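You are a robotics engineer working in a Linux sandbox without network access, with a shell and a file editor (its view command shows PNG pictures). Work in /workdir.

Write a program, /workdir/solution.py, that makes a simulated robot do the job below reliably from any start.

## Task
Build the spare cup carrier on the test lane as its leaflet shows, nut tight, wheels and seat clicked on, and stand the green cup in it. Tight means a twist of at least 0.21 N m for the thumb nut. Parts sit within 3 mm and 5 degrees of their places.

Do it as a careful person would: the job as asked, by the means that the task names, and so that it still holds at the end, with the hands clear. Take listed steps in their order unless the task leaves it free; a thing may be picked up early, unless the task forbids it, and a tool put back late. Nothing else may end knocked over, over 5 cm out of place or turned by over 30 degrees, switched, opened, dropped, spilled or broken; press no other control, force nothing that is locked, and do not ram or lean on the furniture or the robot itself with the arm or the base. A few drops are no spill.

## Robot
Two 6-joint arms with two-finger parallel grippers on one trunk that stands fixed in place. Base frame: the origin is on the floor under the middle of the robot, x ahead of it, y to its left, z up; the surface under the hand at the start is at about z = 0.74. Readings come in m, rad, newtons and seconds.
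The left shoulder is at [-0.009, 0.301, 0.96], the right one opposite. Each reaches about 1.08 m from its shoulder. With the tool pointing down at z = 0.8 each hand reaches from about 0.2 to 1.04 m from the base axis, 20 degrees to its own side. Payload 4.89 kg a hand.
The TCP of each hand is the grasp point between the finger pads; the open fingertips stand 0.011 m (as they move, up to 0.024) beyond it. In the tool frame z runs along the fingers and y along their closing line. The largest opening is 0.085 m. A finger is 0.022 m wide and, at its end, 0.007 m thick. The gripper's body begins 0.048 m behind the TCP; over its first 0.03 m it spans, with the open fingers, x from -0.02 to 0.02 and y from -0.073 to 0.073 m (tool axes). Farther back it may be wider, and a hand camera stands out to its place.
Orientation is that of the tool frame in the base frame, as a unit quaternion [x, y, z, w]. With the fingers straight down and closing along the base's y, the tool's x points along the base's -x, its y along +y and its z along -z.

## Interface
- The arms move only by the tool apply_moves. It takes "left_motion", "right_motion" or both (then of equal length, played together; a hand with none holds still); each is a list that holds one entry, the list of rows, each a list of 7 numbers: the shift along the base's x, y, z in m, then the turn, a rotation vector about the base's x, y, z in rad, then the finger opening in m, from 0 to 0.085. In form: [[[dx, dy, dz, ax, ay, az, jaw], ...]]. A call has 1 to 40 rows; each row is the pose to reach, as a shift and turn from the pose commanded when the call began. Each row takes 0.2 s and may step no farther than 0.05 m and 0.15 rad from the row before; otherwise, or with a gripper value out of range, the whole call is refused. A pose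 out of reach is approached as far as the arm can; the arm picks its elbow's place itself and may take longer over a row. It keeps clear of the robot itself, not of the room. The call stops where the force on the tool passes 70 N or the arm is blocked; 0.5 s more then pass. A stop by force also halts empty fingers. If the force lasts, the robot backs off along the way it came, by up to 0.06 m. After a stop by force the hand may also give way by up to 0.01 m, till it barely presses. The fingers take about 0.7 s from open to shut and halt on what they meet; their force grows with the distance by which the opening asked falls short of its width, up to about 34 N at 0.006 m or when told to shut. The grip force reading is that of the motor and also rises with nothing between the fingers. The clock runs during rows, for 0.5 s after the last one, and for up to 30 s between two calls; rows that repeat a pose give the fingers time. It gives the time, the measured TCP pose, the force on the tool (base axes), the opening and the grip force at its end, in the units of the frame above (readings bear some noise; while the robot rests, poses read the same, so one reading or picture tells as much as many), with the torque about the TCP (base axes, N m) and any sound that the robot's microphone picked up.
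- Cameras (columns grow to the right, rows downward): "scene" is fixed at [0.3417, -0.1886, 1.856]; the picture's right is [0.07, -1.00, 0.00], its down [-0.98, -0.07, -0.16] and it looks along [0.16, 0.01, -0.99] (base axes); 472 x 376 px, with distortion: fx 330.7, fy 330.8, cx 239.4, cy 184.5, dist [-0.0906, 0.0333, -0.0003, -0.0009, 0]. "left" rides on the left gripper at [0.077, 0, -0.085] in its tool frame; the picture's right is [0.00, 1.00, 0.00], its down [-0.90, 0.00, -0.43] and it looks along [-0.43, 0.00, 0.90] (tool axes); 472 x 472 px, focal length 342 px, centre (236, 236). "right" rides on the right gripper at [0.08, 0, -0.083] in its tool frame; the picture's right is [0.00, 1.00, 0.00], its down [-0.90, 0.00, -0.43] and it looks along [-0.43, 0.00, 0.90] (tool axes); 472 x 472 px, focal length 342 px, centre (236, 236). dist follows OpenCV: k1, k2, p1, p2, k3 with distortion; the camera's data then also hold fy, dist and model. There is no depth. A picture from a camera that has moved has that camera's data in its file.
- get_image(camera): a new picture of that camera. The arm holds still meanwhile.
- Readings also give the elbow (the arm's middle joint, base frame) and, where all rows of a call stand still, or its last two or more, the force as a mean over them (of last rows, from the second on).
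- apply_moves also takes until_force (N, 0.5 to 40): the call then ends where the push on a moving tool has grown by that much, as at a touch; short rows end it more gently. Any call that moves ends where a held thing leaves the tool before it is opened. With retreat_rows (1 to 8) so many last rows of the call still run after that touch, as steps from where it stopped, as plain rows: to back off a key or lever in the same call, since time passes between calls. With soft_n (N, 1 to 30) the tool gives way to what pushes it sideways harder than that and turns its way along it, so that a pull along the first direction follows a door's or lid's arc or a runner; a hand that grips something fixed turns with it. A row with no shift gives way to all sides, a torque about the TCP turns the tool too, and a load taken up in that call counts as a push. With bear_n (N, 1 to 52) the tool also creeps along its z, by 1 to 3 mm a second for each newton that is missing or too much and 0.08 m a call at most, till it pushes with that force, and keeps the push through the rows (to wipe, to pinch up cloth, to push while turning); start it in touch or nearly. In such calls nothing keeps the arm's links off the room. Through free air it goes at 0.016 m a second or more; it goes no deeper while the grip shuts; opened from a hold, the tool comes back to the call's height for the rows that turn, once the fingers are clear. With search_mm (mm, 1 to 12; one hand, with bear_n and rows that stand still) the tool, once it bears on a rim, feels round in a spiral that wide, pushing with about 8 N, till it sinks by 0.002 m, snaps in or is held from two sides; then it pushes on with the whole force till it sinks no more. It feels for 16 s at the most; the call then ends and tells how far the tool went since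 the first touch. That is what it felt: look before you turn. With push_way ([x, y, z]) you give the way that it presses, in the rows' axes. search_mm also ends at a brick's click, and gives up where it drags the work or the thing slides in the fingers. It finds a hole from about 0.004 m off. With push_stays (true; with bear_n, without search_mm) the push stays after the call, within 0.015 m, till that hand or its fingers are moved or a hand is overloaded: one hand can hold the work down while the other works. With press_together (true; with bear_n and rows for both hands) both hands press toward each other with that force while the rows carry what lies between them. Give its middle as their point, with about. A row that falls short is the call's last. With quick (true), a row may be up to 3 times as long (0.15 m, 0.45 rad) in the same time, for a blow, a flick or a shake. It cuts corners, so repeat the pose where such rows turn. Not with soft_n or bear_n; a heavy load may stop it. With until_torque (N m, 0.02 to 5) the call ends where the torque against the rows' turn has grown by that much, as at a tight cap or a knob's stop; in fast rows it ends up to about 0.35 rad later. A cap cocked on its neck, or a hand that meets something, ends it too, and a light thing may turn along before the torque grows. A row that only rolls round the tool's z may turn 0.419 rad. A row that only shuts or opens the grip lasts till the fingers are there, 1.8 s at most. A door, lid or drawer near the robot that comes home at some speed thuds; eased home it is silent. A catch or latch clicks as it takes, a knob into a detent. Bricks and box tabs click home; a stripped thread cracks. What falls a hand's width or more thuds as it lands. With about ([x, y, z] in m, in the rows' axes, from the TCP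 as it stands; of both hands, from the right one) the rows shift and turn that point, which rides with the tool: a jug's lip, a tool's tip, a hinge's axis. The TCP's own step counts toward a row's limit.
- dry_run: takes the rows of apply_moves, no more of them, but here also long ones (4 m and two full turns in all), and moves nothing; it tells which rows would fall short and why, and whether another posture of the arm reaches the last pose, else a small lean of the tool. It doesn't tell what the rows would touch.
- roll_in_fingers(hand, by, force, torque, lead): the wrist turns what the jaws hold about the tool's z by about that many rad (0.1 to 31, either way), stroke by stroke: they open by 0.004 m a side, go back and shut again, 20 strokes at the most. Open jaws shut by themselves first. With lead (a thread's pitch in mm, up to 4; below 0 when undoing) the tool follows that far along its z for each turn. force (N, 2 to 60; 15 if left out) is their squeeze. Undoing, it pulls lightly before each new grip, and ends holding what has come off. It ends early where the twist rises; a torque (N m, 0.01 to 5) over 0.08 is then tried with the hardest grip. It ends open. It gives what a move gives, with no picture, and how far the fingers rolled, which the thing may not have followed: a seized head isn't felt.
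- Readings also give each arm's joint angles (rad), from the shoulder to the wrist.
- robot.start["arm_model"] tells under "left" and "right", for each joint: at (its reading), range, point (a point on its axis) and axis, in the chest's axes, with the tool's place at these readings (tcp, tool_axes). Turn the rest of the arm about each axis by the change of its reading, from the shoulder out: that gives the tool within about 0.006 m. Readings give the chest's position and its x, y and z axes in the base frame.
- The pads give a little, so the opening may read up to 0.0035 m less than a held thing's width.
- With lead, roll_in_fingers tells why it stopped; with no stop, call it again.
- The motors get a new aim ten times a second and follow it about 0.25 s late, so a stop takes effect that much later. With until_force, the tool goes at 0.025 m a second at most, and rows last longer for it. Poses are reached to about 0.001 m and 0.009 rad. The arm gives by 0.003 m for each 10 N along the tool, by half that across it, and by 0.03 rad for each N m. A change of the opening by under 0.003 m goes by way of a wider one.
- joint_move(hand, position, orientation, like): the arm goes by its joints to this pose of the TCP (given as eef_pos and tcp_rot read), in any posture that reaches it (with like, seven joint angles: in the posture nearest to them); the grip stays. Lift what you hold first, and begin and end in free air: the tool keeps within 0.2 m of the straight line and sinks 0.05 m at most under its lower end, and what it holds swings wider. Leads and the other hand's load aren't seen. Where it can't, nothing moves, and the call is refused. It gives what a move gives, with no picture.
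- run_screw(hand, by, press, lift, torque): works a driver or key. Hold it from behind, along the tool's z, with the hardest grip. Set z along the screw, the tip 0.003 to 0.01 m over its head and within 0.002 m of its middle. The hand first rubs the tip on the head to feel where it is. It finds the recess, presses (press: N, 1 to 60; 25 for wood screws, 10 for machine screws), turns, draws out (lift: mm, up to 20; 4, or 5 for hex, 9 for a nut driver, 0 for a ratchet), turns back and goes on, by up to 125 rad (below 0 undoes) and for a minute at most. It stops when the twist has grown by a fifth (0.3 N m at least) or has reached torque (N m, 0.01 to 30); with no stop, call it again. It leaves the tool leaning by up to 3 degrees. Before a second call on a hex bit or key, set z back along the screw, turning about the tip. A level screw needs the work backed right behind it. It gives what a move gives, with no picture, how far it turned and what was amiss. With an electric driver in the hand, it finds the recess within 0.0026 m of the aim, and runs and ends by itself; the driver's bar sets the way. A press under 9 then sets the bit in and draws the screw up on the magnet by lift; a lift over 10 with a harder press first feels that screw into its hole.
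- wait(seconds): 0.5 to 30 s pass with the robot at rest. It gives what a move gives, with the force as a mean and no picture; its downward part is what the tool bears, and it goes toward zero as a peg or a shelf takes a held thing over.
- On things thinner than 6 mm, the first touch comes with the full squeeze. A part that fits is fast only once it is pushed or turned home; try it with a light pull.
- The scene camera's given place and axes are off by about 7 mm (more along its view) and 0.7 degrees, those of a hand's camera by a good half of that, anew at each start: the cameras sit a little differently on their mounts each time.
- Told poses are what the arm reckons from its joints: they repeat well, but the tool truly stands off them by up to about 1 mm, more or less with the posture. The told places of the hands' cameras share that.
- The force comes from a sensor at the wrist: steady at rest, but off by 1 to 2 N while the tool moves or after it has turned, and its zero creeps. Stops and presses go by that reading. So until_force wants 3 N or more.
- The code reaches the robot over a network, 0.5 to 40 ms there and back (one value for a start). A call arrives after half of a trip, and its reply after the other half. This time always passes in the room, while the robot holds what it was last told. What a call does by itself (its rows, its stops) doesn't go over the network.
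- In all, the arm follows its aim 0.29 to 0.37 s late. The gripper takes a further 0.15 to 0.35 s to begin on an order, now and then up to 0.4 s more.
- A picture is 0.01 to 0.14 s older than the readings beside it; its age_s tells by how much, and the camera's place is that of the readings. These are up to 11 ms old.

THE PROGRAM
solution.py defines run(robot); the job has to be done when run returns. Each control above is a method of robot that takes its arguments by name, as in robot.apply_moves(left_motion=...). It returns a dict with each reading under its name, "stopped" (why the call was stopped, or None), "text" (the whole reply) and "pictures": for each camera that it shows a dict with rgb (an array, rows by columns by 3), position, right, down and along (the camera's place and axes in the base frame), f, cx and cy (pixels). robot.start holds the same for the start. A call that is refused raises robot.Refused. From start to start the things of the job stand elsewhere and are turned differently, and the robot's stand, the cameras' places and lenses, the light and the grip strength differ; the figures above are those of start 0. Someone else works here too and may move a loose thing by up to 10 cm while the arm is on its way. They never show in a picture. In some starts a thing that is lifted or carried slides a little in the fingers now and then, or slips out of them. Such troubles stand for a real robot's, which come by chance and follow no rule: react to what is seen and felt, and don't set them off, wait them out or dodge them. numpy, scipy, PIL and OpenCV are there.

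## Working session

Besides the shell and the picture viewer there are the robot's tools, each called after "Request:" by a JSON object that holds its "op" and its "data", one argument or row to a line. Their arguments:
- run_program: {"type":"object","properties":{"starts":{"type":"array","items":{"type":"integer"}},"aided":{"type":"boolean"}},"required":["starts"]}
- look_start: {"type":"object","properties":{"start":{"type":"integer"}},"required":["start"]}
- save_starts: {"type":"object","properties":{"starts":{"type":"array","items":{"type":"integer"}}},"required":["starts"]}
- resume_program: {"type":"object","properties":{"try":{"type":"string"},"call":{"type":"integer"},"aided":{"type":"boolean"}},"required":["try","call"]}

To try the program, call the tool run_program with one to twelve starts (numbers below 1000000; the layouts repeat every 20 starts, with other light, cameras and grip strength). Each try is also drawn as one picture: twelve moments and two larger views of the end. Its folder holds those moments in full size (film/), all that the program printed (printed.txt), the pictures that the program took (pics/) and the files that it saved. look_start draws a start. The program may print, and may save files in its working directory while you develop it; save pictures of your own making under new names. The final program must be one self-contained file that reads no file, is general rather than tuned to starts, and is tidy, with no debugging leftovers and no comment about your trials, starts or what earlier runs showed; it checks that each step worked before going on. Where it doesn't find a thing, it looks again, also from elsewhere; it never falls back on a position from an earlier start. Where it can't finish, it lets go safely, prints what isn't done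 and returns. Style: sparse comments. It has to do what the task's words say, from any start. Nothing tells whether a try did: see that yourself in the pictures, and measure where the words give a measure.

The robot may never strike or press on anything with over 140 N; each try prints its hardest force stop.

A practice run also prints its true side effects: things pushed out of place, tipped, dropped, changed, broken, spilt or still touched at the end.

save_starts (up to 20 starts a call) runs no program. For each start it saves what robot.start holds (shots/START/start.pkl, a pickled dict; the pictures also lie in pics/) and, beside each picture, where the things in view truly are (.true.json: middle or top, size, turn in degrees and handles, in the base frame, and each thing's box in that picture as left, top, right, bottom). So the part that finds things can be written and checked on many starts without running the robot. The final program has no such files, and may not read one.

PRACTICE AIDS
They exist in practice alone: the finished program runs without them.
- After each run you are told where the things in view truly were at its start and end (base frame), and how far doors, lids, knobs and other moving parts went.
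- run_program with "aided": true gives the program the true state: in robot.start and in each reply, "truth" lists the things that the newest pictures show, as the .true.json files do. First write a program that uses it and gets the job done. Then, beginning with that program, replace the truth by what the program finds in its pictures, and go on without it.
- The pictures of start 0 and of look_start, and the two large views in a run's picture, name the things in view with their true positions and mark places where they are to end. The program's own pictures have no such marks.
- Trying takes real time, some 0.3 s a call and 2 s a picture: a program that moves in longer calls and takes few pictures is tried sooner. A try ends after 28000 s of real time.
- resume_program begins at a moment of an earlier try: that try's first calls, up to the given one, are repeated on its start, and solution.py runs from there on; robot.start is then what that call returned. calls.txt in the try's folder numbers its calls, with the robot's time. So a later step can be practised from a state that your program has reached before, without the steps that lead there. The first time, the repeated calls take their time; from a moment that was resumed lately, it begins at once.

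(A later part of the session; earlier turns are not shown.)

```bash
cd /workdir && cat src/c_vision.py src/d_arm.py
```

```text
def camera_pose(picture):
    axes = np.array([picture['right'], picture['down'], picture['along']]).T
    return Pose(picture['position'], Rotation.from_matrix(axes).as_matrix())


class View:
    """One picture of a hand's camera, with its edges."""

    def __init__(self, picture, arm):
        self.reported, self.arm, self.jaw = camera_pose(picture), arm, arm.width
        self.f, self.centre = picture['f'], np.array([picture['cx'], picture['cy']]) - 0.5
        rgb = np.asarray(picture['rgb'], np.float32)[..., :3]
        self.log = cv2.GaussianBlur(np.log(rgb + 12), (0, 0), 0.6)
        smooth = cv2.GaussianBlur(self.log, (0, 0), 0.6)
        slope = cv2.Sobel(smooth, -1, 1, 0, scale=1 / 8) + 1j * cv2.Sobel(smooth, -1, 0, 1, scale=1 / 8)
        doubled = np.mean(slope ** 2, axis=2)
        size = np.sqrt(np.abs(doubled))
        grain = cv2.medianBlur(np.clip(size * 2000, 0, 255).astype(np.uint8), 31) / np.float32(2000)
        grain = np.hypot(np.minimum(grain, 0.03), 0.004)
        crest = np.maximum(size - 0.8 * cv2.GaussianBlur(size, (0, 0), 2.5), 0) ** 2
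        self.lines = np.complex64(doubled / (size ** 2 + 1e-12) * crest / (crest + (1.5 * grain) ** 2))
        self.grain = np.float16(grain)
        self.light = np.float16(np.clip(cv2.GaussianBlur(rgb.mean(axis=2), (0, 0), 4) / 50, 0.1, 1))
        self.free = self.beside_fingers()

    @property
    def told(self):
        return Pose(self.reported.p + self.arm.offset, self.reported.R)

    @property
    def pose(self):
        return self.told * self.arm.mount_error

    @property
    def tool(self):
        return self.told * self.arm.mount.inv()

    def pixels(self, P):
        q = self.pose.inv()(P)
        return q[..., :2] / np.maximum(q[..., 2:], 0.01) * self.f + self.centre

    def beside_fingers(self):
        free = np.zeros(self.light.shape, np.uint8)
        free[2:-25, 2:-2] = 1
        for side in SIDES:
            cuts = self.pixels(self.tool(finger_sections(self.jaw, side))).round().astype(np.int32)
            for pair in zip(cuts, cuts[1:]):
                cv2.fillConvexPoly(free, cv2.convexHull(np.vstack(pair)), 0)
        return cv2.erode(free, np.ones((7, 7) if self.arm.calibrated else (25, 9), np.uint8))

    def at(self, image, uv):
        col = np.clip(np.rint(uv[..., 0]).astype(int), 0, image.shape[1] - 1)
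        row = np.clip(np.rint(uv[..., 1]).astype(int), 0, image.shape[0] - 1)
        return image[row, col]

    def sees(self, P, others=()):
        seen = self.at(self.free, self.pixels(P)) > 0
        for shape, pose in others:
            if seen.any():
                seen[seen] = ~shape.hides(pose.inv()(P[seen]), pose.inv()(self.pose.p))
        return seen

    def edges(self, shape, pose, others=()):
        """The visible edge points of a shape, with their pixels and their normals in the picture."""
        P, along = shape.edges(pose.inv()(self.pose.p))
        P, along = pose(P), along @ pose.R.T
        seen = self.sees(P, [(shape, pose), *others])
        P, uv = P[seen], self.pixels(P[seen])
        way = self.pixels(P + 1e-4 * along[seen]) - uv
        return P, uv, way[:, ::-1] * [-1, 1] / norm(way)[:, None]

    def seek(self, uv, normal, span):
        """How far along each normal the picture's edge lies, and how clear it is."""
        steps = np.arange(-span - 1, span + 1.01, 0.5)
        along = normal[:, ::-1] * [-1, 1]
        profile = 0
        for aside in (-1.5, 0, 1.5):
            grid = uv[:, None] + steps[:, None] * normal[:, None] + aside * along[:, None]
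            profile = profile + cv2.remap(self.log, grid.astype(np.float32), None, cv2.INTER_CUBIC) / 3
        slope, steps = norm(profile[:, 2:] - profile[:, :-2]), steps[2:-2]
        before, here, after = slope[:, :-2], slope[:, 1:-1], slope[:, 2:]
        merit = ((here >= after) & (here > before)) * np.minimum(here, 0.5) * np.exp(-1.4 * (steps / span) ** 2)
        best = np.arange(len(uv)), merit.argmax(axis=1)
        a, b, c = before[best], here[best], after[best]
        shift = steps[best[1]] + np.clip(0.25 * (a - c) / np.minimum(a - 2 * b + c, -1e-6), -0.5, 0.5)
        return shift, (merit[best] > 0) * b ** 2 / (b ** 2 + 0.08 ** 2 + (5 * self.at(self.grain, uv)) ** 2)

    def discount(self, bodies, backdrop):
        """Dims the edges that known things account for, and all those within the backdrop's corners."""
        known = np.zeros_like(self.lines)
        stamp = np.array(list(itertools.product(np.arange(-3, 3.1, 0.7), np.arange(-5, 5.1, 0.7)))) @ [1, 1j]
        for body in bodies:
            _, uv, normal = self.edges(*body, [other for other in bodies if other is not body])
            normal = (normal @ [1, 1j])[:, None]
            spots = (uv @ [1, 1j])[:, None] + normal * stamp
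            rows, cols = (np.clip(np.rint(k).astype(int), 0, size - 1)
                          for k, size in zip((spots.imag, spots.real), known.shape))
            known[rows, cols] = normal ** 2
        dim = np.uint8((self.lines * known.conj()).real > 0.7 * np.abs(self.lines))
        ahead = backdrop[self.pose.inv()(backdrop)[:, 2] > 0.03]
        if len(ahead) > 2:
            cv2.fillConvexPoly(dim, cv2.convexHull(np.int32(self.pixels(ahead))), 1)
        self.lines[dim > 0] *= 0.3

    def plan_lines(self):
        """Edge directions as they would run on a level plane, and how much each pixel counts."""
        rows, cols = np.indices(self.light.shape, np.float32)
        angle = np.angle(self.lines) / 2
        c, s = np.cos(angle), np.sin(angle)
        lean = -(c * (cols - self.centre[0]) + s * (rows - self.centre[1])) / self.f
        normal = np.dstack([c, s, lean]) @ self.pose.R[:2].T
        lines = np.abs(self.lines) * np.exp(2j * np.arctan2(normal[..., 1], normal[..., 0]))
        weight = self.free * np.float32(self.light)
        return np.dstack([lines.real * weight, lines.imag * weight, weight]).astype(np.float32)


def support(shape, pose, views, others=(), shifts=np.zeros((1, 3))):
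    """For each shift of the shape, how well the pictures show its edges (1 at best)."""
    total, count = np.zeros(len(shifts)), np.full(len(shifts), 3.0)
    for view in views:
        P, _, normal = view.edges(shape, pose, others)
        uv = view.pixels(P + shifts[:, None])
        weight = view.at(view.free, uv) * np.float32(view.at(view.light, uv))
        chamfer = (0.35 * MM * view.f / norm(P - view.pose.p))[:, None] * normal
        agreement = [(view.at(view.lines, uv + k * chamfer) * (normal @ [1, -1j]) ** 2).real for k in (-1, 0, 1)]
        total += np.sum(weight * np.max(agreement, axis=0), axis=1)
        count += weight.sum(axis=1)
    return total / count


def fit(shape, pose, views, loose, others=(), spans=(3, 2.5, 2, 1.5, 1.5), axes=np.eye(3), prior=None):
    """Moves a shape onto the pictures' edges; loose tells how far it may shift and turn about the axes."""
    frame = np.kron(np.eye(2), axes)
    stiffness = frame @ np.diag(1 / np.square(loose)) @ frame.T
    prior = prior or pose
    for span in spans:
        H, g = stiffness.copy(), stiffness @ np.r_[prior.p - pose.p, turn_of(prior.R @ pose.R.T)]
        for view in views:
            P, uv, normal = view.edges(shape, pose, others)
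            if len(P) < 4:
                continue
            shift, weight = view.seek(uv, normal, span)
            weight *= 0.4 / (1 + (shift / (0.4 * span)) ** 2)
            q = view.pose.inv()(P)
            pull = np.c_[normal, -np.sum(normal * q[:, :2], axis=1) / q[:, 2]] * view.f / q[:, 2:] @ view.pose.R.T
            J = np.c_[pull, np.cross(P - pose.p, pull)]
            H += J.T @ (J * weight[:, None])
            g += J.T @ (weight * shift)
        step = np.linalg.solve(H, g)
        pose = pose.moved(step[:3], step[3:])
    return pose, H


class Plan:
    """The edges of several pictures laid over each other on level planes."""

    def __init__(self, views, low, high, cell):
        self.views = [(view, view.plan_lines()) for view in views]
        self.low, self.cell = np.array(low, float), cell
        self.size = np.ceil((np.array(high) - low) / cell).astype(int)
        self.levels = {}

    def level(self, z):
        if z not in self.levels:
            total = np.zeros((*self.size, 3), np.float32)
            for view, lines in self.views:
                camera = np.array([[view.f, 0, view.centre[0]], [0, view.f, view.centre[1]], [0, 0, 1]])
                plane = np.c_[[0, self.cell, 0], [self.cell, 0, 0], np.r_[self.low, z] - view.pose.p]
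                warp = camera @ view.pose.R.T @ plane
                blurred = cv2.GaussianBlur(lines, (0, 0), 0.4 * self.cell * view.f / abs(plane[2, 2]))
                ahead = np.add.outer(warp[2, 1] * np.arange(self.size[0]), warp[2, 0] * np.arange(self.size[1]))
                total += (ahead + warp[2, 2] > 0)[..., None] * cv2.warpPerspective(
                    blurred, warp, tuple(self.size[::-1]), flags=cv2.INTER_LINEAR | cv2.WARP_INVERSE_MAP)
            self.levels[z] = total / np.maximum(total[..., 2:], 0.5)
        return self.levels[z]

    def match(self, rims, base, yaw):
        """How well level rims, turned by yaw, fit the edges at each place."""
        reach = int(max(norm(P[:, :2]).max() for P, _ in rims) / self.cell) + 2
        stamps = {}
        for P, along in rims:
            stamp = stamps.setdefault(round(base + P[0, 2], 3), np.zeros((2 * reach + 1,) * 2 + (3,), np.float32))
            cells = np.rint(P @ spin(yaw).T / self.cell).astype(int) + reach
            doubled = -((along[:, 0] + 1j * along[:, 1]) * np.exp(1j * yaw)) ** 2
            np.add.at(stamp, (cells[:, 0], cells[:, 1]), np.c_[doubled.real, doubled.imag, np.ones(len(P))])
        real, imag, seen = (sum(cv2.filter2D(self.level(z)[..., k], -1, stamp[..., k], borderType=cv2.BORDER_CONSTANT)
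                                for z, stamp in stamps.items()) for k in range(3))
        return (real + imag) / np.maximum(seen, 0.6 * sum(len(P) for P, _ in rims))

    def search(self, rims, base, yaws, count, apart):
        """The best few places for level rims."""
        best, turned = np.full(self.size, -1.0), np.zeros(self.size)
        for yaw in yaws:
            score = self.match(rims, base, yaw)
            turned[score > best] = yaw
            best = np.maximum(best, score)
        peaks = np.argwhere((best == ndimage.maximum_filter(best, int(apart / self.cell) | 1)) & (best > 0.1))
        peaks = sorted(map(tuple, peaks), key=lambda cell: -best[cell])[:count]
        return [(best[cell], Pose([*(self.low + self.cell * np.array(cell)), base], spin(turned[cell])))
                for cell in peaks]


class Trouble(Exception):
    """Something went otherwise than planned."""


class Misplaced(Trouble):
    """A part is not where it was taken to be."""

    def __init__(self, thing, why='is not where it was seen'):
        super().__init__(f'the {thing.kind} {why}')
        self.thing = thing


class UpsideDown(Trouble):
    """A part that looks the same both ways up does not take hold."""


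class Failure(Exception):
    """The job cannot go on."""


OPEN = 0.085
DOWN = np.diag([-1.0, 1.0, -1.0])
BALL = np.array([way for way in itertools.product((-1, 0, 1), repeat=3) if np.abs(way).sum() in (1, 3)], float)
BALL /= norm(BALL)[:, None]


def attitude(yaw, lean=0.0, roll=0.0):
    """The tool pointing down, leant about its closing line (camera up) and rolled across it."""
    return spin(yaw) @ turn([roll, 0, 0]) @ turn([0, lean, 0]) @ DOWN


def swing_and_yaw(R):
    axis = np.cross(-UP, R[:, 2])
    swing = axis / max(norm(axis), 1e-9) * np.arctan2(norm(axis), -R[2, 2])
    return swing, Pose((0, 0, 0), turn(-swing) @ R @ DOWN).yaw


def straight(start, end, step=0.04):
    shift, rotvec = end.p - start.p, turn_of(end.R @ start.R.T)
    count = int(max(1, np.ceil(norm(shift) / step), np.ceil(norm(rotvec) / 0.1)))
    return [start.moved(shift * k / count, rotvec * k / count) for k in range(1, count + 1)]


def sweep(start, end, laps, timing, bows=(0, 0), step=0.035):
    """A way, straight or bowed aside, on which the tool turns early, evenly or late, with some extra laps of yaw."""
    (swing0, yaw0), (swing1, yaw1) = swing_and_yaw(start.R), swing_and_yaw(end.R)
    yaw = wrap(yaw1 - yaw0) + 2 * np.pi * laps
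    aside = np.cross(UP, end.p - start.p)
    guides = np.linspace(start.p, end.p, 4) + np.outer([0, *bows, 0], aside / max(norm(aside), 1e-9))
    share = 1.0 if timing == 0 else 0.5
    count = max(1, 3 * norm(np.diff(guides, axis=0)).max() / step, (abs(yaw) + norm(swing1 - swing0)) / 0.13 / share)
    poses = []
    for k in np.linspace(0, 1, int(np.ceil(count)) + 1)[1:]:
        done = np.clip((k - 0.5 * (timing > 0)) / share, 0, 1)
        R = turn(swing0 + done * (swing1 - swing0)) @ attitude(yaw0 + done * yaw)
        poses.append(Pose([(1 - k) ** 3, 3 * k * (1 - k) ** 2, 3 * k ** 2 * (1 - k), k ** 3] @ guides, R))
    return poses


@functools.lru_cache(None)
def hand_points(jaw_mm):
    """Points on the fingers, and on the rest of the gripper, in the tool frame."""
    points = []
    for side in SIDES:
        cuts = finger_sections(jaw_mm * MM, side)
        for low, high in zip(cuts, cuts[1:]):
            for k in np.arange(0, 1, 4 * MM / (low[0, 2] - high[0, 2])):
                a, b, c, d = low + k * (high - low)
                for s, t in itertools.product(np.linspace(0, 1, 3), np.linspace(0, 1, 7)):
                    if s != 0.5 or t in (0, 1) or not points or (k == 0 and low is cuts[0]):
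                        points.append((a + s * (b - a)) * (1 - t) + (d + s * (c - d)) * t)
    palm = [(x, y, -48) for x in (-20, 0, 20) for y in np.linspace(-40, 40, 7)]
    body = [(r * np.cos(a), r * np.sin(a), z) for r, z in ((30, -66), (40, -78), (43, -90), (43, -110), (43, -135))
            for a in np.linspace(0, 2 * np.pi, 14, endpoint=False)]
    camera = [np.add(at, radius * BALL) for at, radius in (((50, 0, -105), 18), ((84, 0, -97), 26))]
    return np.array(points), np.vstack([palm, body, *camera]) * MM


def hand_outline(jaw, load=None):
    """A few points on the fingers and on what they hold, in the tool frame."""
    fingers, rest = hand_points(round(jaw / MM))
    return np.vstack([fingers[::9], rest[:21], *([] if load is None else [load[::3]])])


class Arm:
    def __init__(self, robot, side):
        self.robot, self.side = robot, side
        self.inward = 1 if side == 'right' else -1
        self.base = np.add(robot.start['chest position'], robot.start['arm_model'][side]['point'][0])
        self.offset, self.snaps = np.zeros(3), 0
        self.load, self.in_hand, self.holds, self.held_width = None, None, False, 0
        self.note(robot.start)
        self.jaw = OPEN
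        self.calibrated, self.mount_error = False, Pose((0, 0, 0))
        self.mount = self.pose.inv() * camera_pose(robot.start['pictures'][side])
        self.home = Pose(self.base + [0.29, 0.08 * self.inward - 0.04, 0.1], attitude(0))
        self.keep_off = np.zeros((0, 3))

    def note(self, reply):
        side = self.side
        turned = Rotation.from_quat(reply[side + '_tcp_rot']).as_matrix()
        self.pose = self.aim = Pose(reply[side + '_eef_pos'] + self.offset, turned)
        self.width, self.stopped, self.text = reply[side + '_grip_width'], reply['stopped'] or '', reply['text']
        self.holds &= self.width > self.held_width - 2.5 * MM and 'left the tool' not in self.stopped
        self.snaps += any(line.startswith('heard') and 'snap' in line for line in self.text.splitlines())

    def take(self, thing, in_hand):
        self.load, self.in_hand, self.holds, self.held_width = thing, in_hand, True, self.width

    def unload(self):
        """Takes note that the load is no longer in the hand."""
        self.load.pose = self.pose * self.in_hand
        self.load, self.holds = None, False

    def check_grip(self):
        if not self.holds:
            raise Trouble(f'the {self.load.kind} has slipped out of the fingers')

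    @property
    def load_points(self):
        return self.load and self.in_hand(self.load.shape.points)

    def load_above(self, goal):
        return self.pose(self.in_hand.p)[2] - goal.p[2]

    @property
    def outline(self):
        return hand_outline(max(self.jaw, self.width), self.load_points)

    def rebase(self, offset):
        self.offset, self.base = offset, self.base + offset
        self.pose = self.aim = self.aim.moved(offset)

    def look(self):
        return View(self.robot.get_image(camera=self.side)['pictures'][self.side], self)

    def play(self, poses, **options):
        """Runs poses as the rows of one call and tells whether it came to their end."""
        rows = [[*map(float, pose.p - self.aim.p), *map(float, turn_of(pose.R @ self.aim.R.T)), float(self.jaw)]
                for pose in poses]
        self.note(self.robot.apply_moves(**{self.side + '_motion': [rows]}, **options))
        if 'out of reach' in self.text:
            self.stopped = self.stopped or 'out of reach'
        if not self.stopped and 'bear_n' not in options:
            lag = self.pose.p - poses[-1].p, turn_of(self.pose.R @ poses[-1].R.T)
            share = 0.4 if norm(lag[0]) < 1.5 * MM and norm(lag[1]) < 0.02 else 0
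            self.aim = poses[-1].moved(share * lag[0], share * lag[1])
        return not self.stopped

    def follow(self, poses, **options):
        while poses:
            angles = [norm(turn_of(pose.R @ self.aim.R.T)) for pose in poses[:40]]
            count = next((k for k, angle in enumerate(angles) if angle > 1.9), len(angles))
            if not self.play(poses[:count], **options):
                return False
            poses = poses[count:]
        return True

    def move(self, poses):
        goal = poses[-1]
        if self.follow(poses) and norm(self.pose.p - goal.p) > 1.2 * MM:
            if self.play([self.aim] * 3) and norm(self.pose.p - goal.p) > 1.2 * MM:
                self.aim = self.pose
                self.follow(straight(self.aim, goal))
        if self.stopped or norm(self.pose.p - goal.p) > 5 * MM:
            self.aim = self.pose
            raise Trouble(f'the {self.side} arm did not get through ({self.stopped})')

    def feel(self, goal, force, step=2 * MM):
        """Moves to the goal until something is touched, and tells whether that happened."""
        return not self.follow(straight(self.aim, goal, step), until_force=force)

    def press(self, force, **options):
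        """Pushes straight down and ends barely touching."""
        if self.play([self.aim] * 8, bear_n=force, push_way=[0, 0, -1], **options):
            self.feel(self.aim.moved(-6 * MM * UP), 3, step=MM)

    def screw(self, angle, pitch, **options):
        self.note(self.robot.roll_in_fingers(hand=self.side, by=angle, lead=np.sign(angle) * pitch, **options))
        self.jaw = self.width

    def withdraw(self, pose):
        self.move(straight(self.aim, pose, 0.012))

    def grip(self, jaw):
        self.jaw = jaw
        self.play([self.aim])

    def joints(self, pose):
        """The elbow and wrist points and the last joint's angle for a tool pose, or None out of reach."""
        third = pose.p - 0.242 * pose.R[:, 2]
        x, y = (third - self.base)[:2]
        if np.hypot(x, y) < 0.25:
            return None
        heading = np.arctan2(y, x) - self.inward * np.arcsin(0.134 / np.hypot(x, y))
        ahead, across = spin(heading).T[:2]
        axis = np.cross(pose.R[:, 2], across)
        if norm(axis) < 0.35:
            return None
        axis /= norm(axis)
        second = third - 0.1 * axis
        first = second - self.inward * 0.127 * across
        out, up = (first - self.base) @ ahead, first[2] - self.base[2]
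        stretch = np.hypot(out, up)
        twist = np.arctan2(np.cross(axis, pose.R[:, 0]) @ pose.R[:, 2], -axis @ pose.R[:, 0])
        if not 0.18 < stretch < 0.811 or abs(twist) > 2.98:
            return None
        rise = np.arctan2(up, out) + np.arccos((0.425 ** 2 + stretch ** 2 - 0.392 ** 2) / (0.85 * stretch))
        elbow = self.base + 0.425 * (np.cos(rise) * ahead + np.sin(rise) * UP)
        spine = [elbow + k * (first - elbow) for k in np.linspace(0, 1, 7)]
        spine += [(first + second) / 2, second, second - 0.015 * axis, third, third - 0.015 * pose.R[:, 2],
                  third + 0.06 * pose.R[:, 2]]
        if (norm(self.keep_off[:, None] - [*spine, pose([0, 0, -0.06]), pose(self.mount.p)]) < 0.14).any():
            return None
        return np.array(spine), twist, stretch
```

```bash
cd /workdir && cat src/e_room.py src/f_bench.py
```

```text
TOPPLED = 0.7
CLEARANCE = 9 * MM


class Thing:
    def __init__(self, kind, pose, askew=False):
        self.kind, self.shape, self.pose, self.askew = kind, SHAPES[kind], pose, askew
        self.fixed = self.has_fallen = False

    @property
    def toppled(self):
        return self.pose.tilt > TOPPLED

    @property
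    def body(self):
        return self.shape, self.pose

    @property
    def points(self):
        return self.pose(self.shape.points)

    @property
    def middle(self):
        return self.pose((self.shape.low + self.shape.high) / 2 * UP)

    def gaps(self, other):
        return other.shape.gap(other.pose.inv()(self.points))

    def overlaps(self, other):
        a, b = (cv2.convexHull(np.float32(thing.points[:, :2] / MM)) for thing in (self, other))
        return cv2.intersectConvexConvex(a, b)[0] > 0.3 * min(cv2.contourArea(a), cv2.contourArea(b))


class Relief:
    """Height maps of all that stands in the room, widened by several margins."""
    LOW, SIZE = np.array([-0.1, -0.95]), (1500, 1800)

    def __init__(self, things, walls, leaflet, headroom):
        height = np.full(self.SIZE, TABLE, np.float32)
        for thing in things:
            self.draw(height, thing, hollow=thing.pose.tilt < 0.1)
        for point, outward in walls:
            along = np.cross(UP, outward)
            self.fill(height, [point + a * along + b * outward for a in (-3, 3) for b in (-8 * MM, 3)], 3.0)
        if leaflet is not None:
            half = leaflet.shape.solids[0].half
            for up in np.arange(0, 2 * half[0], 5 * MM):
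                strip = leaflet.pose([(up + a, s * (half[1] + 6 * MM), 0) for a in (-5 * MM, 0.1) for s in SIDES])
                self.fill(height, strip, leaflet.pose([up + 10 * MM, 0, 0])[2])
        self.close = cv2.dilate(height, cv2.getStructuringElement(cv2.MORPH_CROSS, (3, 3)))
        height = np.maximum(height, np.float32(TABLE + headroom))  # for parts whose places are not known
        self.easy = cv2.dilate(height, cv2.getStructuringElement(cv2.MORPH_ELLIPSE, (9, 9)))
        for thing in things:
            self.draw(height, thing, hollow=False)
        self.wide = cv2.dilate(height, np.ones((19, 19), np.uint8))
        walled = height > 2
        self.roomy = np.maximum(cv2.dilate(np.where(walled, 0, height), np.ones((29, 29), np.uint8)), self.easy)
        self.aloft = self.roomy.copy()
        for thing in things:
            if not thing.fixed:  # someone may have moved it since it was seen
                self.fill(self.aloft, circle(thing.pose.p, thing.shape.reach + 0.11, 0)[0], thing.points[:, 2].max())

    def cells(self, P):
        return (np.asarray(P)[..., :2] - self.LOW) / MM

    def fill(self, height, outline, z, hole=None):
        cells = self.cells(outline)
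        low = np.clip(np.floor(cells.min(axis=0)).astype(int), 0, self.SIZE)
        high = np.clip(np.ceil(cells.max(axis=0)).astype(int) + 1, 0, self.SIZE)
        if (high <= low).any():
            return
        mask = np.zeros(high - low, np.uint8)
        for points, value in ((outline, 1), (hole, 0)):
            if points is not None:
                corners = np.rint((self.cells(points) - low)[:, ::-1] * 8).astype(np.int32)
                cv2.fillConvexPoly(mask, cv2.convexHull(corners), value, shift=3)
        patch = height[low[0]:high[0], low[1]:high[1]]
        patch[mask > 0] = np.maximum(patch[mask > 0], z)

    def draw(self, height, thing, hollow):
        for solid in thing.shape.solids:
            outline = thing.pose(np.vstack([P for P, _ in solid.outlines()]))
            bore = getattr(solid, 'bore', 0) * hollow
            hole = thing.pose(circle(solid.at, bore - 0.5 * MM, solid.z1)[0]) if bore > 0.02 else None
            self.fill(height, outline, outline[:, 2].max(), hole)

    def above(self, height, P):
        cells = np.clip(np.rint(self.cells(P)).astype(int), 0, np.subtract(self.SIZE, 1))
        return np.min(P[..., 2] - height[cells[..., 0], cells[..., 1]])

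    def admits(self, arm, pose, jaw):
        """What it costs to have the hand at this pose, or None where it cannot be."""
        joints = arm.joints(pose)
        if joints is None or self.above(self.wide, joints[0][:, None] + 0.052 * BALL) < 5 * MM:
            return None
        fingers, rest = map(pose, hand_points(round(jaw / MM)))
        if self.above(self.close, fingers) < 0.3 * MM or self.above(self.wide, rest) < 3 * MM:
            return None
        cramped = self.above(self.easy, fingers) < 0.3 * MM
        return 0.6 * cramped + 20 * max(joints[2] - 0.79, 0) + max(abs(joints[1]) - 2.5, 0)

    def lets_pass(self, arm, poses, hand=None):
        """Whether the arm is free at these poses and, if the hand's outline is given, that is above everything."""
        rest, last = hand_points(round(OPEN / MM))[1], None
        for pose in poses:
            joints = arm.joints(pose)
            if joints is None or (last is not None and abs(joints[1] - last) > 1):
                return False
            last = joints[1]
            if self.above(self.easy, np.vstack([*(joints[0][:, None] + 0.05 * BALL), pose(rest)])) < 0:
                return False
            if hand is not None and (self.above(self.aloft, pose(hand)) < 12 * MM
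                                     or self.above(self.aloft, pose(rest)) < 5 * MM):
                return False
        return True

    def way(self, arm, start, goal, hand):
        """Poses that lead up, over everything and down to the goal, or None."""
        lowest = min(start.p[2], goal.p[2])
        for level in np.arange(lowest, max(start.p[2], goal.p[2], 1.0) + 0.02, 0.015):
            a, b = (pose.at_height(max(level, pose.p[2])) for pose in (start, goal))
            if not (self.lets_pass(arm, [a], hand) and self.lets_pass(arm, [b], hand)):
                continue
            up = straight(start, a, 0.025) if a.p[2] > start.p[2] else []
            down = straight(b, goal, 0.025) if b.p[2] > goal.p[2] else []
            if not (self.lets_pass(arm, [*up, a]) and self.lets_pass(arm, [b, *down])):
                break
            for timing, laps in itertools.product((0, -1, 1), (0, -1, 1)):
                over = sweep(a, b, laps, timing)
                if len(over) < 110 and self.lets_pass(arm, [a, *over], hand):
                    return up + over + down
        return None

    def low_way(self, arm, start, goal):
        """Poses that carry a load round things and no higher than it must be, so that it cannot fall far."""
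        points = np.vstack([arm.outline, hand_points(round(OPEN / MM))[1]])
        floor = TABLE + start.p[2] - start(points)[:, 2].min()
        for timing, laps in itertools.product((0, -1, 1), (0, -1, 1)):
            if laps and abs(wrap(swing_and_yaw(goal.R)[1] - swing_and_yaw(start.R)[1]) + 2 * np.pi * laps) > 6:
                continue
            options = []
            for bows in itertools.product((0, -0.07, 0.07, -0.15, 0.15, -0.26, 0.26), repeat=2):
                poses = [start, *sweep(start, goal, laps, timing, bows, step=0.016)]
                need = np.array([pose.p[2] + CLEARANCE - self.above(self.roomy, pose(points)) for pose in poses])
                need[[0, -1]] = np.maximum(need[[0, -1]], [start.p[2], goal.p[2]])
                rows = np.arange(len(poses))
                heights = np.max(need - 0.02 * np.abs(rows[:, None] - rows), axis=1)
                if heights.max() < 1.05:
                    options.append((np.sum(heights - floor + 3 * MM), list(map(Pose.at_height, poses, heights))))
            for _, over in sorted(options, key=lambda option: option[0])[:12]:
                poses = straight(start, over[0], 0.02) + over[1:] + straight(over[-1], goal, 0.02)
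                if self.lets_pass(arm, poses):
                    return poses
        return None


LANE = SHAPES['lane']
ATTITUDES = [attitude(*np.radians(angles)) for angles in
             itertools.product(np.arange(0, 360, 20), (-20, -2, 18, 38), (-22, 0, 22))]


def angle_between(A, B):
    return np.arccos(np.clip((np.sum(A * B) - 1) / 2, -1, 1))


def match_lane(view, pose):
    """Where one picture puts the lane, starting from a place up to 0.03 m off, and how sure that is."""
    for reach, step in ((30 * MM, 1.5 * MM), (6 * MM, 1 * MM)):
        grid = np.arange(-reach, reach + 1e-6, step)
        shifts = np.array(list(itertools.product(grid, grid[np.abs(grid) < 0.02], (-6 * MM, 0, 6 * MM)))) @ pose.R.T
        pose = pose.moved(shifts[support(LANE, pose, [view], shifts=shifts).argmax()])
        pose, H = fit(LANE, pose, [view], [.01, .01, .01, .02, .02, .05], spans=(4, 3, 2, 2))
        along = np.outer(np.arange(-0.03, 0.03, 0.5 * MM), pose.R[:, 0])
        pose = pose.moved(along[support(LANE, pose, [view], shifts=along).argmax()])
        pose, H = fit(LANE, pose, [view], [.01, .01, .01, .02, .02, .05], spans=(2.5, 2, 1.5, 1.5))
        if support(LANE, pose, [view])[0] > 0.5:
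            break
    return pose, H, support(LANE, pose, [view])[0]


class Bench:
    """Knows where things stand and takes the hands about among them."""

    def __init__(self, robot):
        self.robot = robot
        self.left, self.right = self.arms = Arm(robot, 'left'), Arm(robot, 'right')
        self.views = [View(robot.start['pictures'][arm.side], arm) for arm in self.arms]
        self.things, self.walls = [], []
        for arm, other in (self.arms, self.arms[::-1]):
            hand = other.home([(0, 0, -0.06), (0, 0, -0.12), other.mount.p])
            arm.keep_off = np.vstack([other.joints(other.home)[0], hand])
        self.lane = self.leaflet = self.field = None
        self.active = self.right
        self.headroom = SHAPES['cup'].high
        self.drawn = None, None

    @property
    def standing(self):
        return [thing for thing in self.things if all(arm.load is not thing for arm in self.arms)]

    @property
    def relief(self):
        state = [thing.pose for thing in self.standing], self.headroom, id(self.walls)
        if state != self.drawn[0]:
            self.drawn = state, Relief(self.standing, self.walls, self.leaflet, self.headroom)
        return self.drawn[1]

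    def route(self, arm, goal, start=None, hand=None):
        relief, start, escape = self.relief, start or arm.aim, []
        hand = arm.outline if hand is None else hand
        while len(escape) < 4 and not relief.lets_pass(arm, [start]):
            start = start.moved([-0.005, 0.012 * arm.inward, 0.012])
            escape.append(start)
        poses = relief.way(arm, start, goal, hand)
        for yaw in (0, -1.5, 1.5):
            if poses is None:
                stop = Pose(arm.base + [0.42, 0.24 * arm.inward, 0.02], attitude(yaw))
                second = relief.way(arm, stop, goal, hand)
                first = second and relief.way(arm, start, stop, hand)
                poses = first + second if first else None
        return poses and escape + poses

    def park(self, arm):
        poses = self.route(arm, arm.home)
        if poses is None:
            raise Trouble(f'the {arm.side} arm finds no way back')
        arm.move(poses)
        self.active = None

    def engage(self, arm):
        if self.active not in (None, arm):
            self.park(self.active)
        self.active = arm

    def travel(self, arm, goal):
        self.engage(arm)
        poses = arm.load and self.relief.low_way(arm, arm.aim, goal) or self.route(arm, goal)
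        if poses is None:
            raise Trouble(f'the {arm.side} arm finds no free way')
        arm.move(poses)

    def look_at(self, arm, target, distance, like=None, steer=0.25, unlike=(), slant=0.0):
        """Takes a picture of a point from about this far, with the tool turned about as asked."""
        self.engage(arm)
        like = arm.aim.R if like is None else like
        camera = arm.mount * arm.mount_error
        options = []
        for R, extra in itertools.product(ATTITUDES, (0, 0.04, 0.09)):
            ray = R @ camera.R @ [0, -0.12, 0.993]
            pose = Pose(target - (distance + extra) * ray - R @ camera.p, R)
            cost = 2.5 * (np.arccos(min(-ray[2], 1)) - slant) ** 2 + steer * angle_between(R, like) + 8 * extra
            cost += sum(2 * max(1.3 - angle_between(R, view.tool.R), 0) for view in unlike)
            options.append((cost, pose))
        relief, tries = self.relief, 0
        for _, pose in sorted(options, key=lambda option: option[0]):
            if relief.admits(arm, pose, OPEN) is None or not relief.lets_pass(arm, [pose], hand_outline(OPEN)):
                continue
            arm.jaw = OPEN
            poses, tries = self.route(arm, pose), tries + 1
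            if poses:
                arm.move(poses)
                return arm.look()
            if tries > 8:
                break
        raise Trouble(f'the {arm.side} hand finds no place to look from')

    def find_lane(self):
        for shift in [None, (0, -0.1, 0.02), (0.1, 0, 0.02), (-0.15, 0.15, 0)]:
            if shift:
                self.left.move(straight(self.left.aim, self.left.aim.moved(shift)))
                self.views.append(self.left.look())
            view = self.views[-1 if shift else 0]
            plan = Plan([view], view.pose.p[:2] - [0.2, 0.45], view.pose.p[:2] + [0.55, 0.45], 3 * MM)
            places = plan.search(LANE.tops, TABLE, np.radians(np.arange(2, 180, 4)), 2, 0.05)
            pose, _, score = max((match_lane(view, pose) for _, pose in places), key=lambda m: m[2], default=(0, 0, 0))
            if score > 0.42:
                yaw = np.pi / 2 + wrap(pose.yaw - np.pi / 2, np.pi)
                self.lane = Thing('lane', Pose([*pose.p[:2], TABLE], spin(yaw)))
                self.lane.fixed = True
                self.things.append(self.lane)
                return
        raise Trouble('the test lane was not found')

    def find_lines(self, views, low, high, length, yaw):
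        plan = Plan(views, self.lane.pose.p[:2] + low, self.lane.pose.p[:2] + high, 2 * MM)
        return plan.search([segment((-length / 2, 0, 0), (length / 2, 0, 0))], TABLE,
                           yaw + np.radians([-1, 0, 1]), 12, 0.03)

    def find_walls(self, views):
        """Takes the table's right edge and the top of the leaflet as limits for the arms."""
        along, back = self.lane.pose.R[:, 0], -self.lane.pose.R[:, 1]
        lines = self.find_lines(views, (-0.4, -0.9), (0.4, -0.3), 0.24, self.lane.pose.yaw + np.pi / 2)
        edges = [pose.p for score, pose in lines if score > max(0.3, 0.75 * lines[0][0])]
        self.walls = [(max(edges, key=lambda p: p @ along), -along)] if edges else self.walls[:1]
        if self.leaflet:
            self.walls.append((self.leaflet.pose([2 * self.leaflet.shape.solids[0].half[0], 0, 0]), back))

    def find_leaflet(self):
        lines = self.find_lines(self.views, (0.1, -0.4), (0.4, 0.4), 0.4, self.lane.pose.yaw)
        if lines and lines[0][0] > 0.22:
            shape, foot = SHAPES['leaflet'], lines[0][1]
            pose = Pose(foot.p, spin(foot.yaw - np.pi / 2) @ turn([0, -np.pi / 3, 0]))
            shifts = np.outer(np.arange(-0.15, 0.15, MM), pose.R[:, 1])
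            pose = pose.moved(shifts[support(shape, pose, self.views, shifts=shifts).argmax()])
            self.leaflet = Thing('leaflet', fit(shape, pose, self.views, [.005, .005, .0005, .001, .005, .02])[0])

    def calibrate(self, arm):
        """Finds how the camera really sits on the hand, from pictures of the lane from all sides."""
        middle = self.lane.pose.p + 0.02 * UP
        heading = np.arctan2(*(middle - arm.base)[1::-1])
        views = []
        for twist, lean in ((0, 0), (-1.4, 0.65), (-2.7, 0.3), (-1.4, 0), (0, 0.6), (1.4, 0), (2.7, 0.3), (1.4, 0.6)):
            views.append(self.look_at(arm, middle, 0.23, attitude(heading + twist, lean), steer=6, unlike=views[-1:]))
        self.views += views
        self.adjust(arm, views)

    def adjust(self, arm, views):
        matches = [(view, *match_lane(view, self.lane.pose)) for view in views]
        matches = [match[:3] for match in matches if match[3] > 0.42]
        if len(matches) < 4:
            raise Trouble(f'the {arm.side} camera does not see the lane well')
        x, told = np.zeros(12), self.lane.pose

        def misfit(x):
            error, lane = Pose(x[:3], turn(x[3:6])), told.moved(x[6:9], x[9:])
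            terms = [x / [.006, .006, .006, .012, .012, .012, .02, .02, .0007, .002, .002, .05]]
            for (view, pose, _), weight in zip(matches, weights):
                expected = view.pose * (view.told * error).inv() * lane
                terms.append(weight @ np.r_[expected.p - pose.p, turn_of(expected.R @ pose.R.T)])
            return np.concatenate(terms)

        for span in (2.5, 2, 2, 1.5, 1.5, 1.5):
            slack = np.diag([0.15 * MM] * 3 + [1e-3] * 3) ** 2
            weights = [np.linalg.cholesky(np.linalg.inv(np.linalg.inv(H) + slack)).T for _, _, H in matches]
            x = least_squares(misfit, x, x_scale=1e-3, loss='soft_l1', f_scale=2.5).x
            arm.mount_error, lane = Pose(x[:3], turn(x[3:6])), told.moved(x[6:9], x[9:])
            matches = [(view, *fit(LANE, lane, [view], [1] * 6, spans=[span])) for view, _, _ in matches]
        # Both arms take the lane for their common reference.
        first = not any(other.calibrated for other in self.arms)
        self.lane.pose = Pose([*(lane if first else told).p[:2], TABLE], spin(lane.yaw))
        arm.rebase(self.lane.pose.p - lane.p)
        arm.calibrated = True
        for view in self.views:
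            view.free = view.beside_fingers()

    def survey(self):
        self.find_lane()
        self.find_walls(self.views[1:2])
        for arm, spots in ((self.left, [(0.14, 0.05), (0.16, 0.3), (-0.14, 0.28), (-0.17, 0.03)]),
                           (self.right, [(-0.17, -0.12), (0.16, -0.12), (0.2, -0.35), (0.02, -0.33), (-0.17, -0.35)])):
            self.calibrate(arm)
            for spot in spots:
                self.views.append(self.look_at(arm, self.lane.pose.p + [*spot, 0], 0.37, steer=0.1))
        self.find_leaflet()
        self.find_walls(self.views)
```

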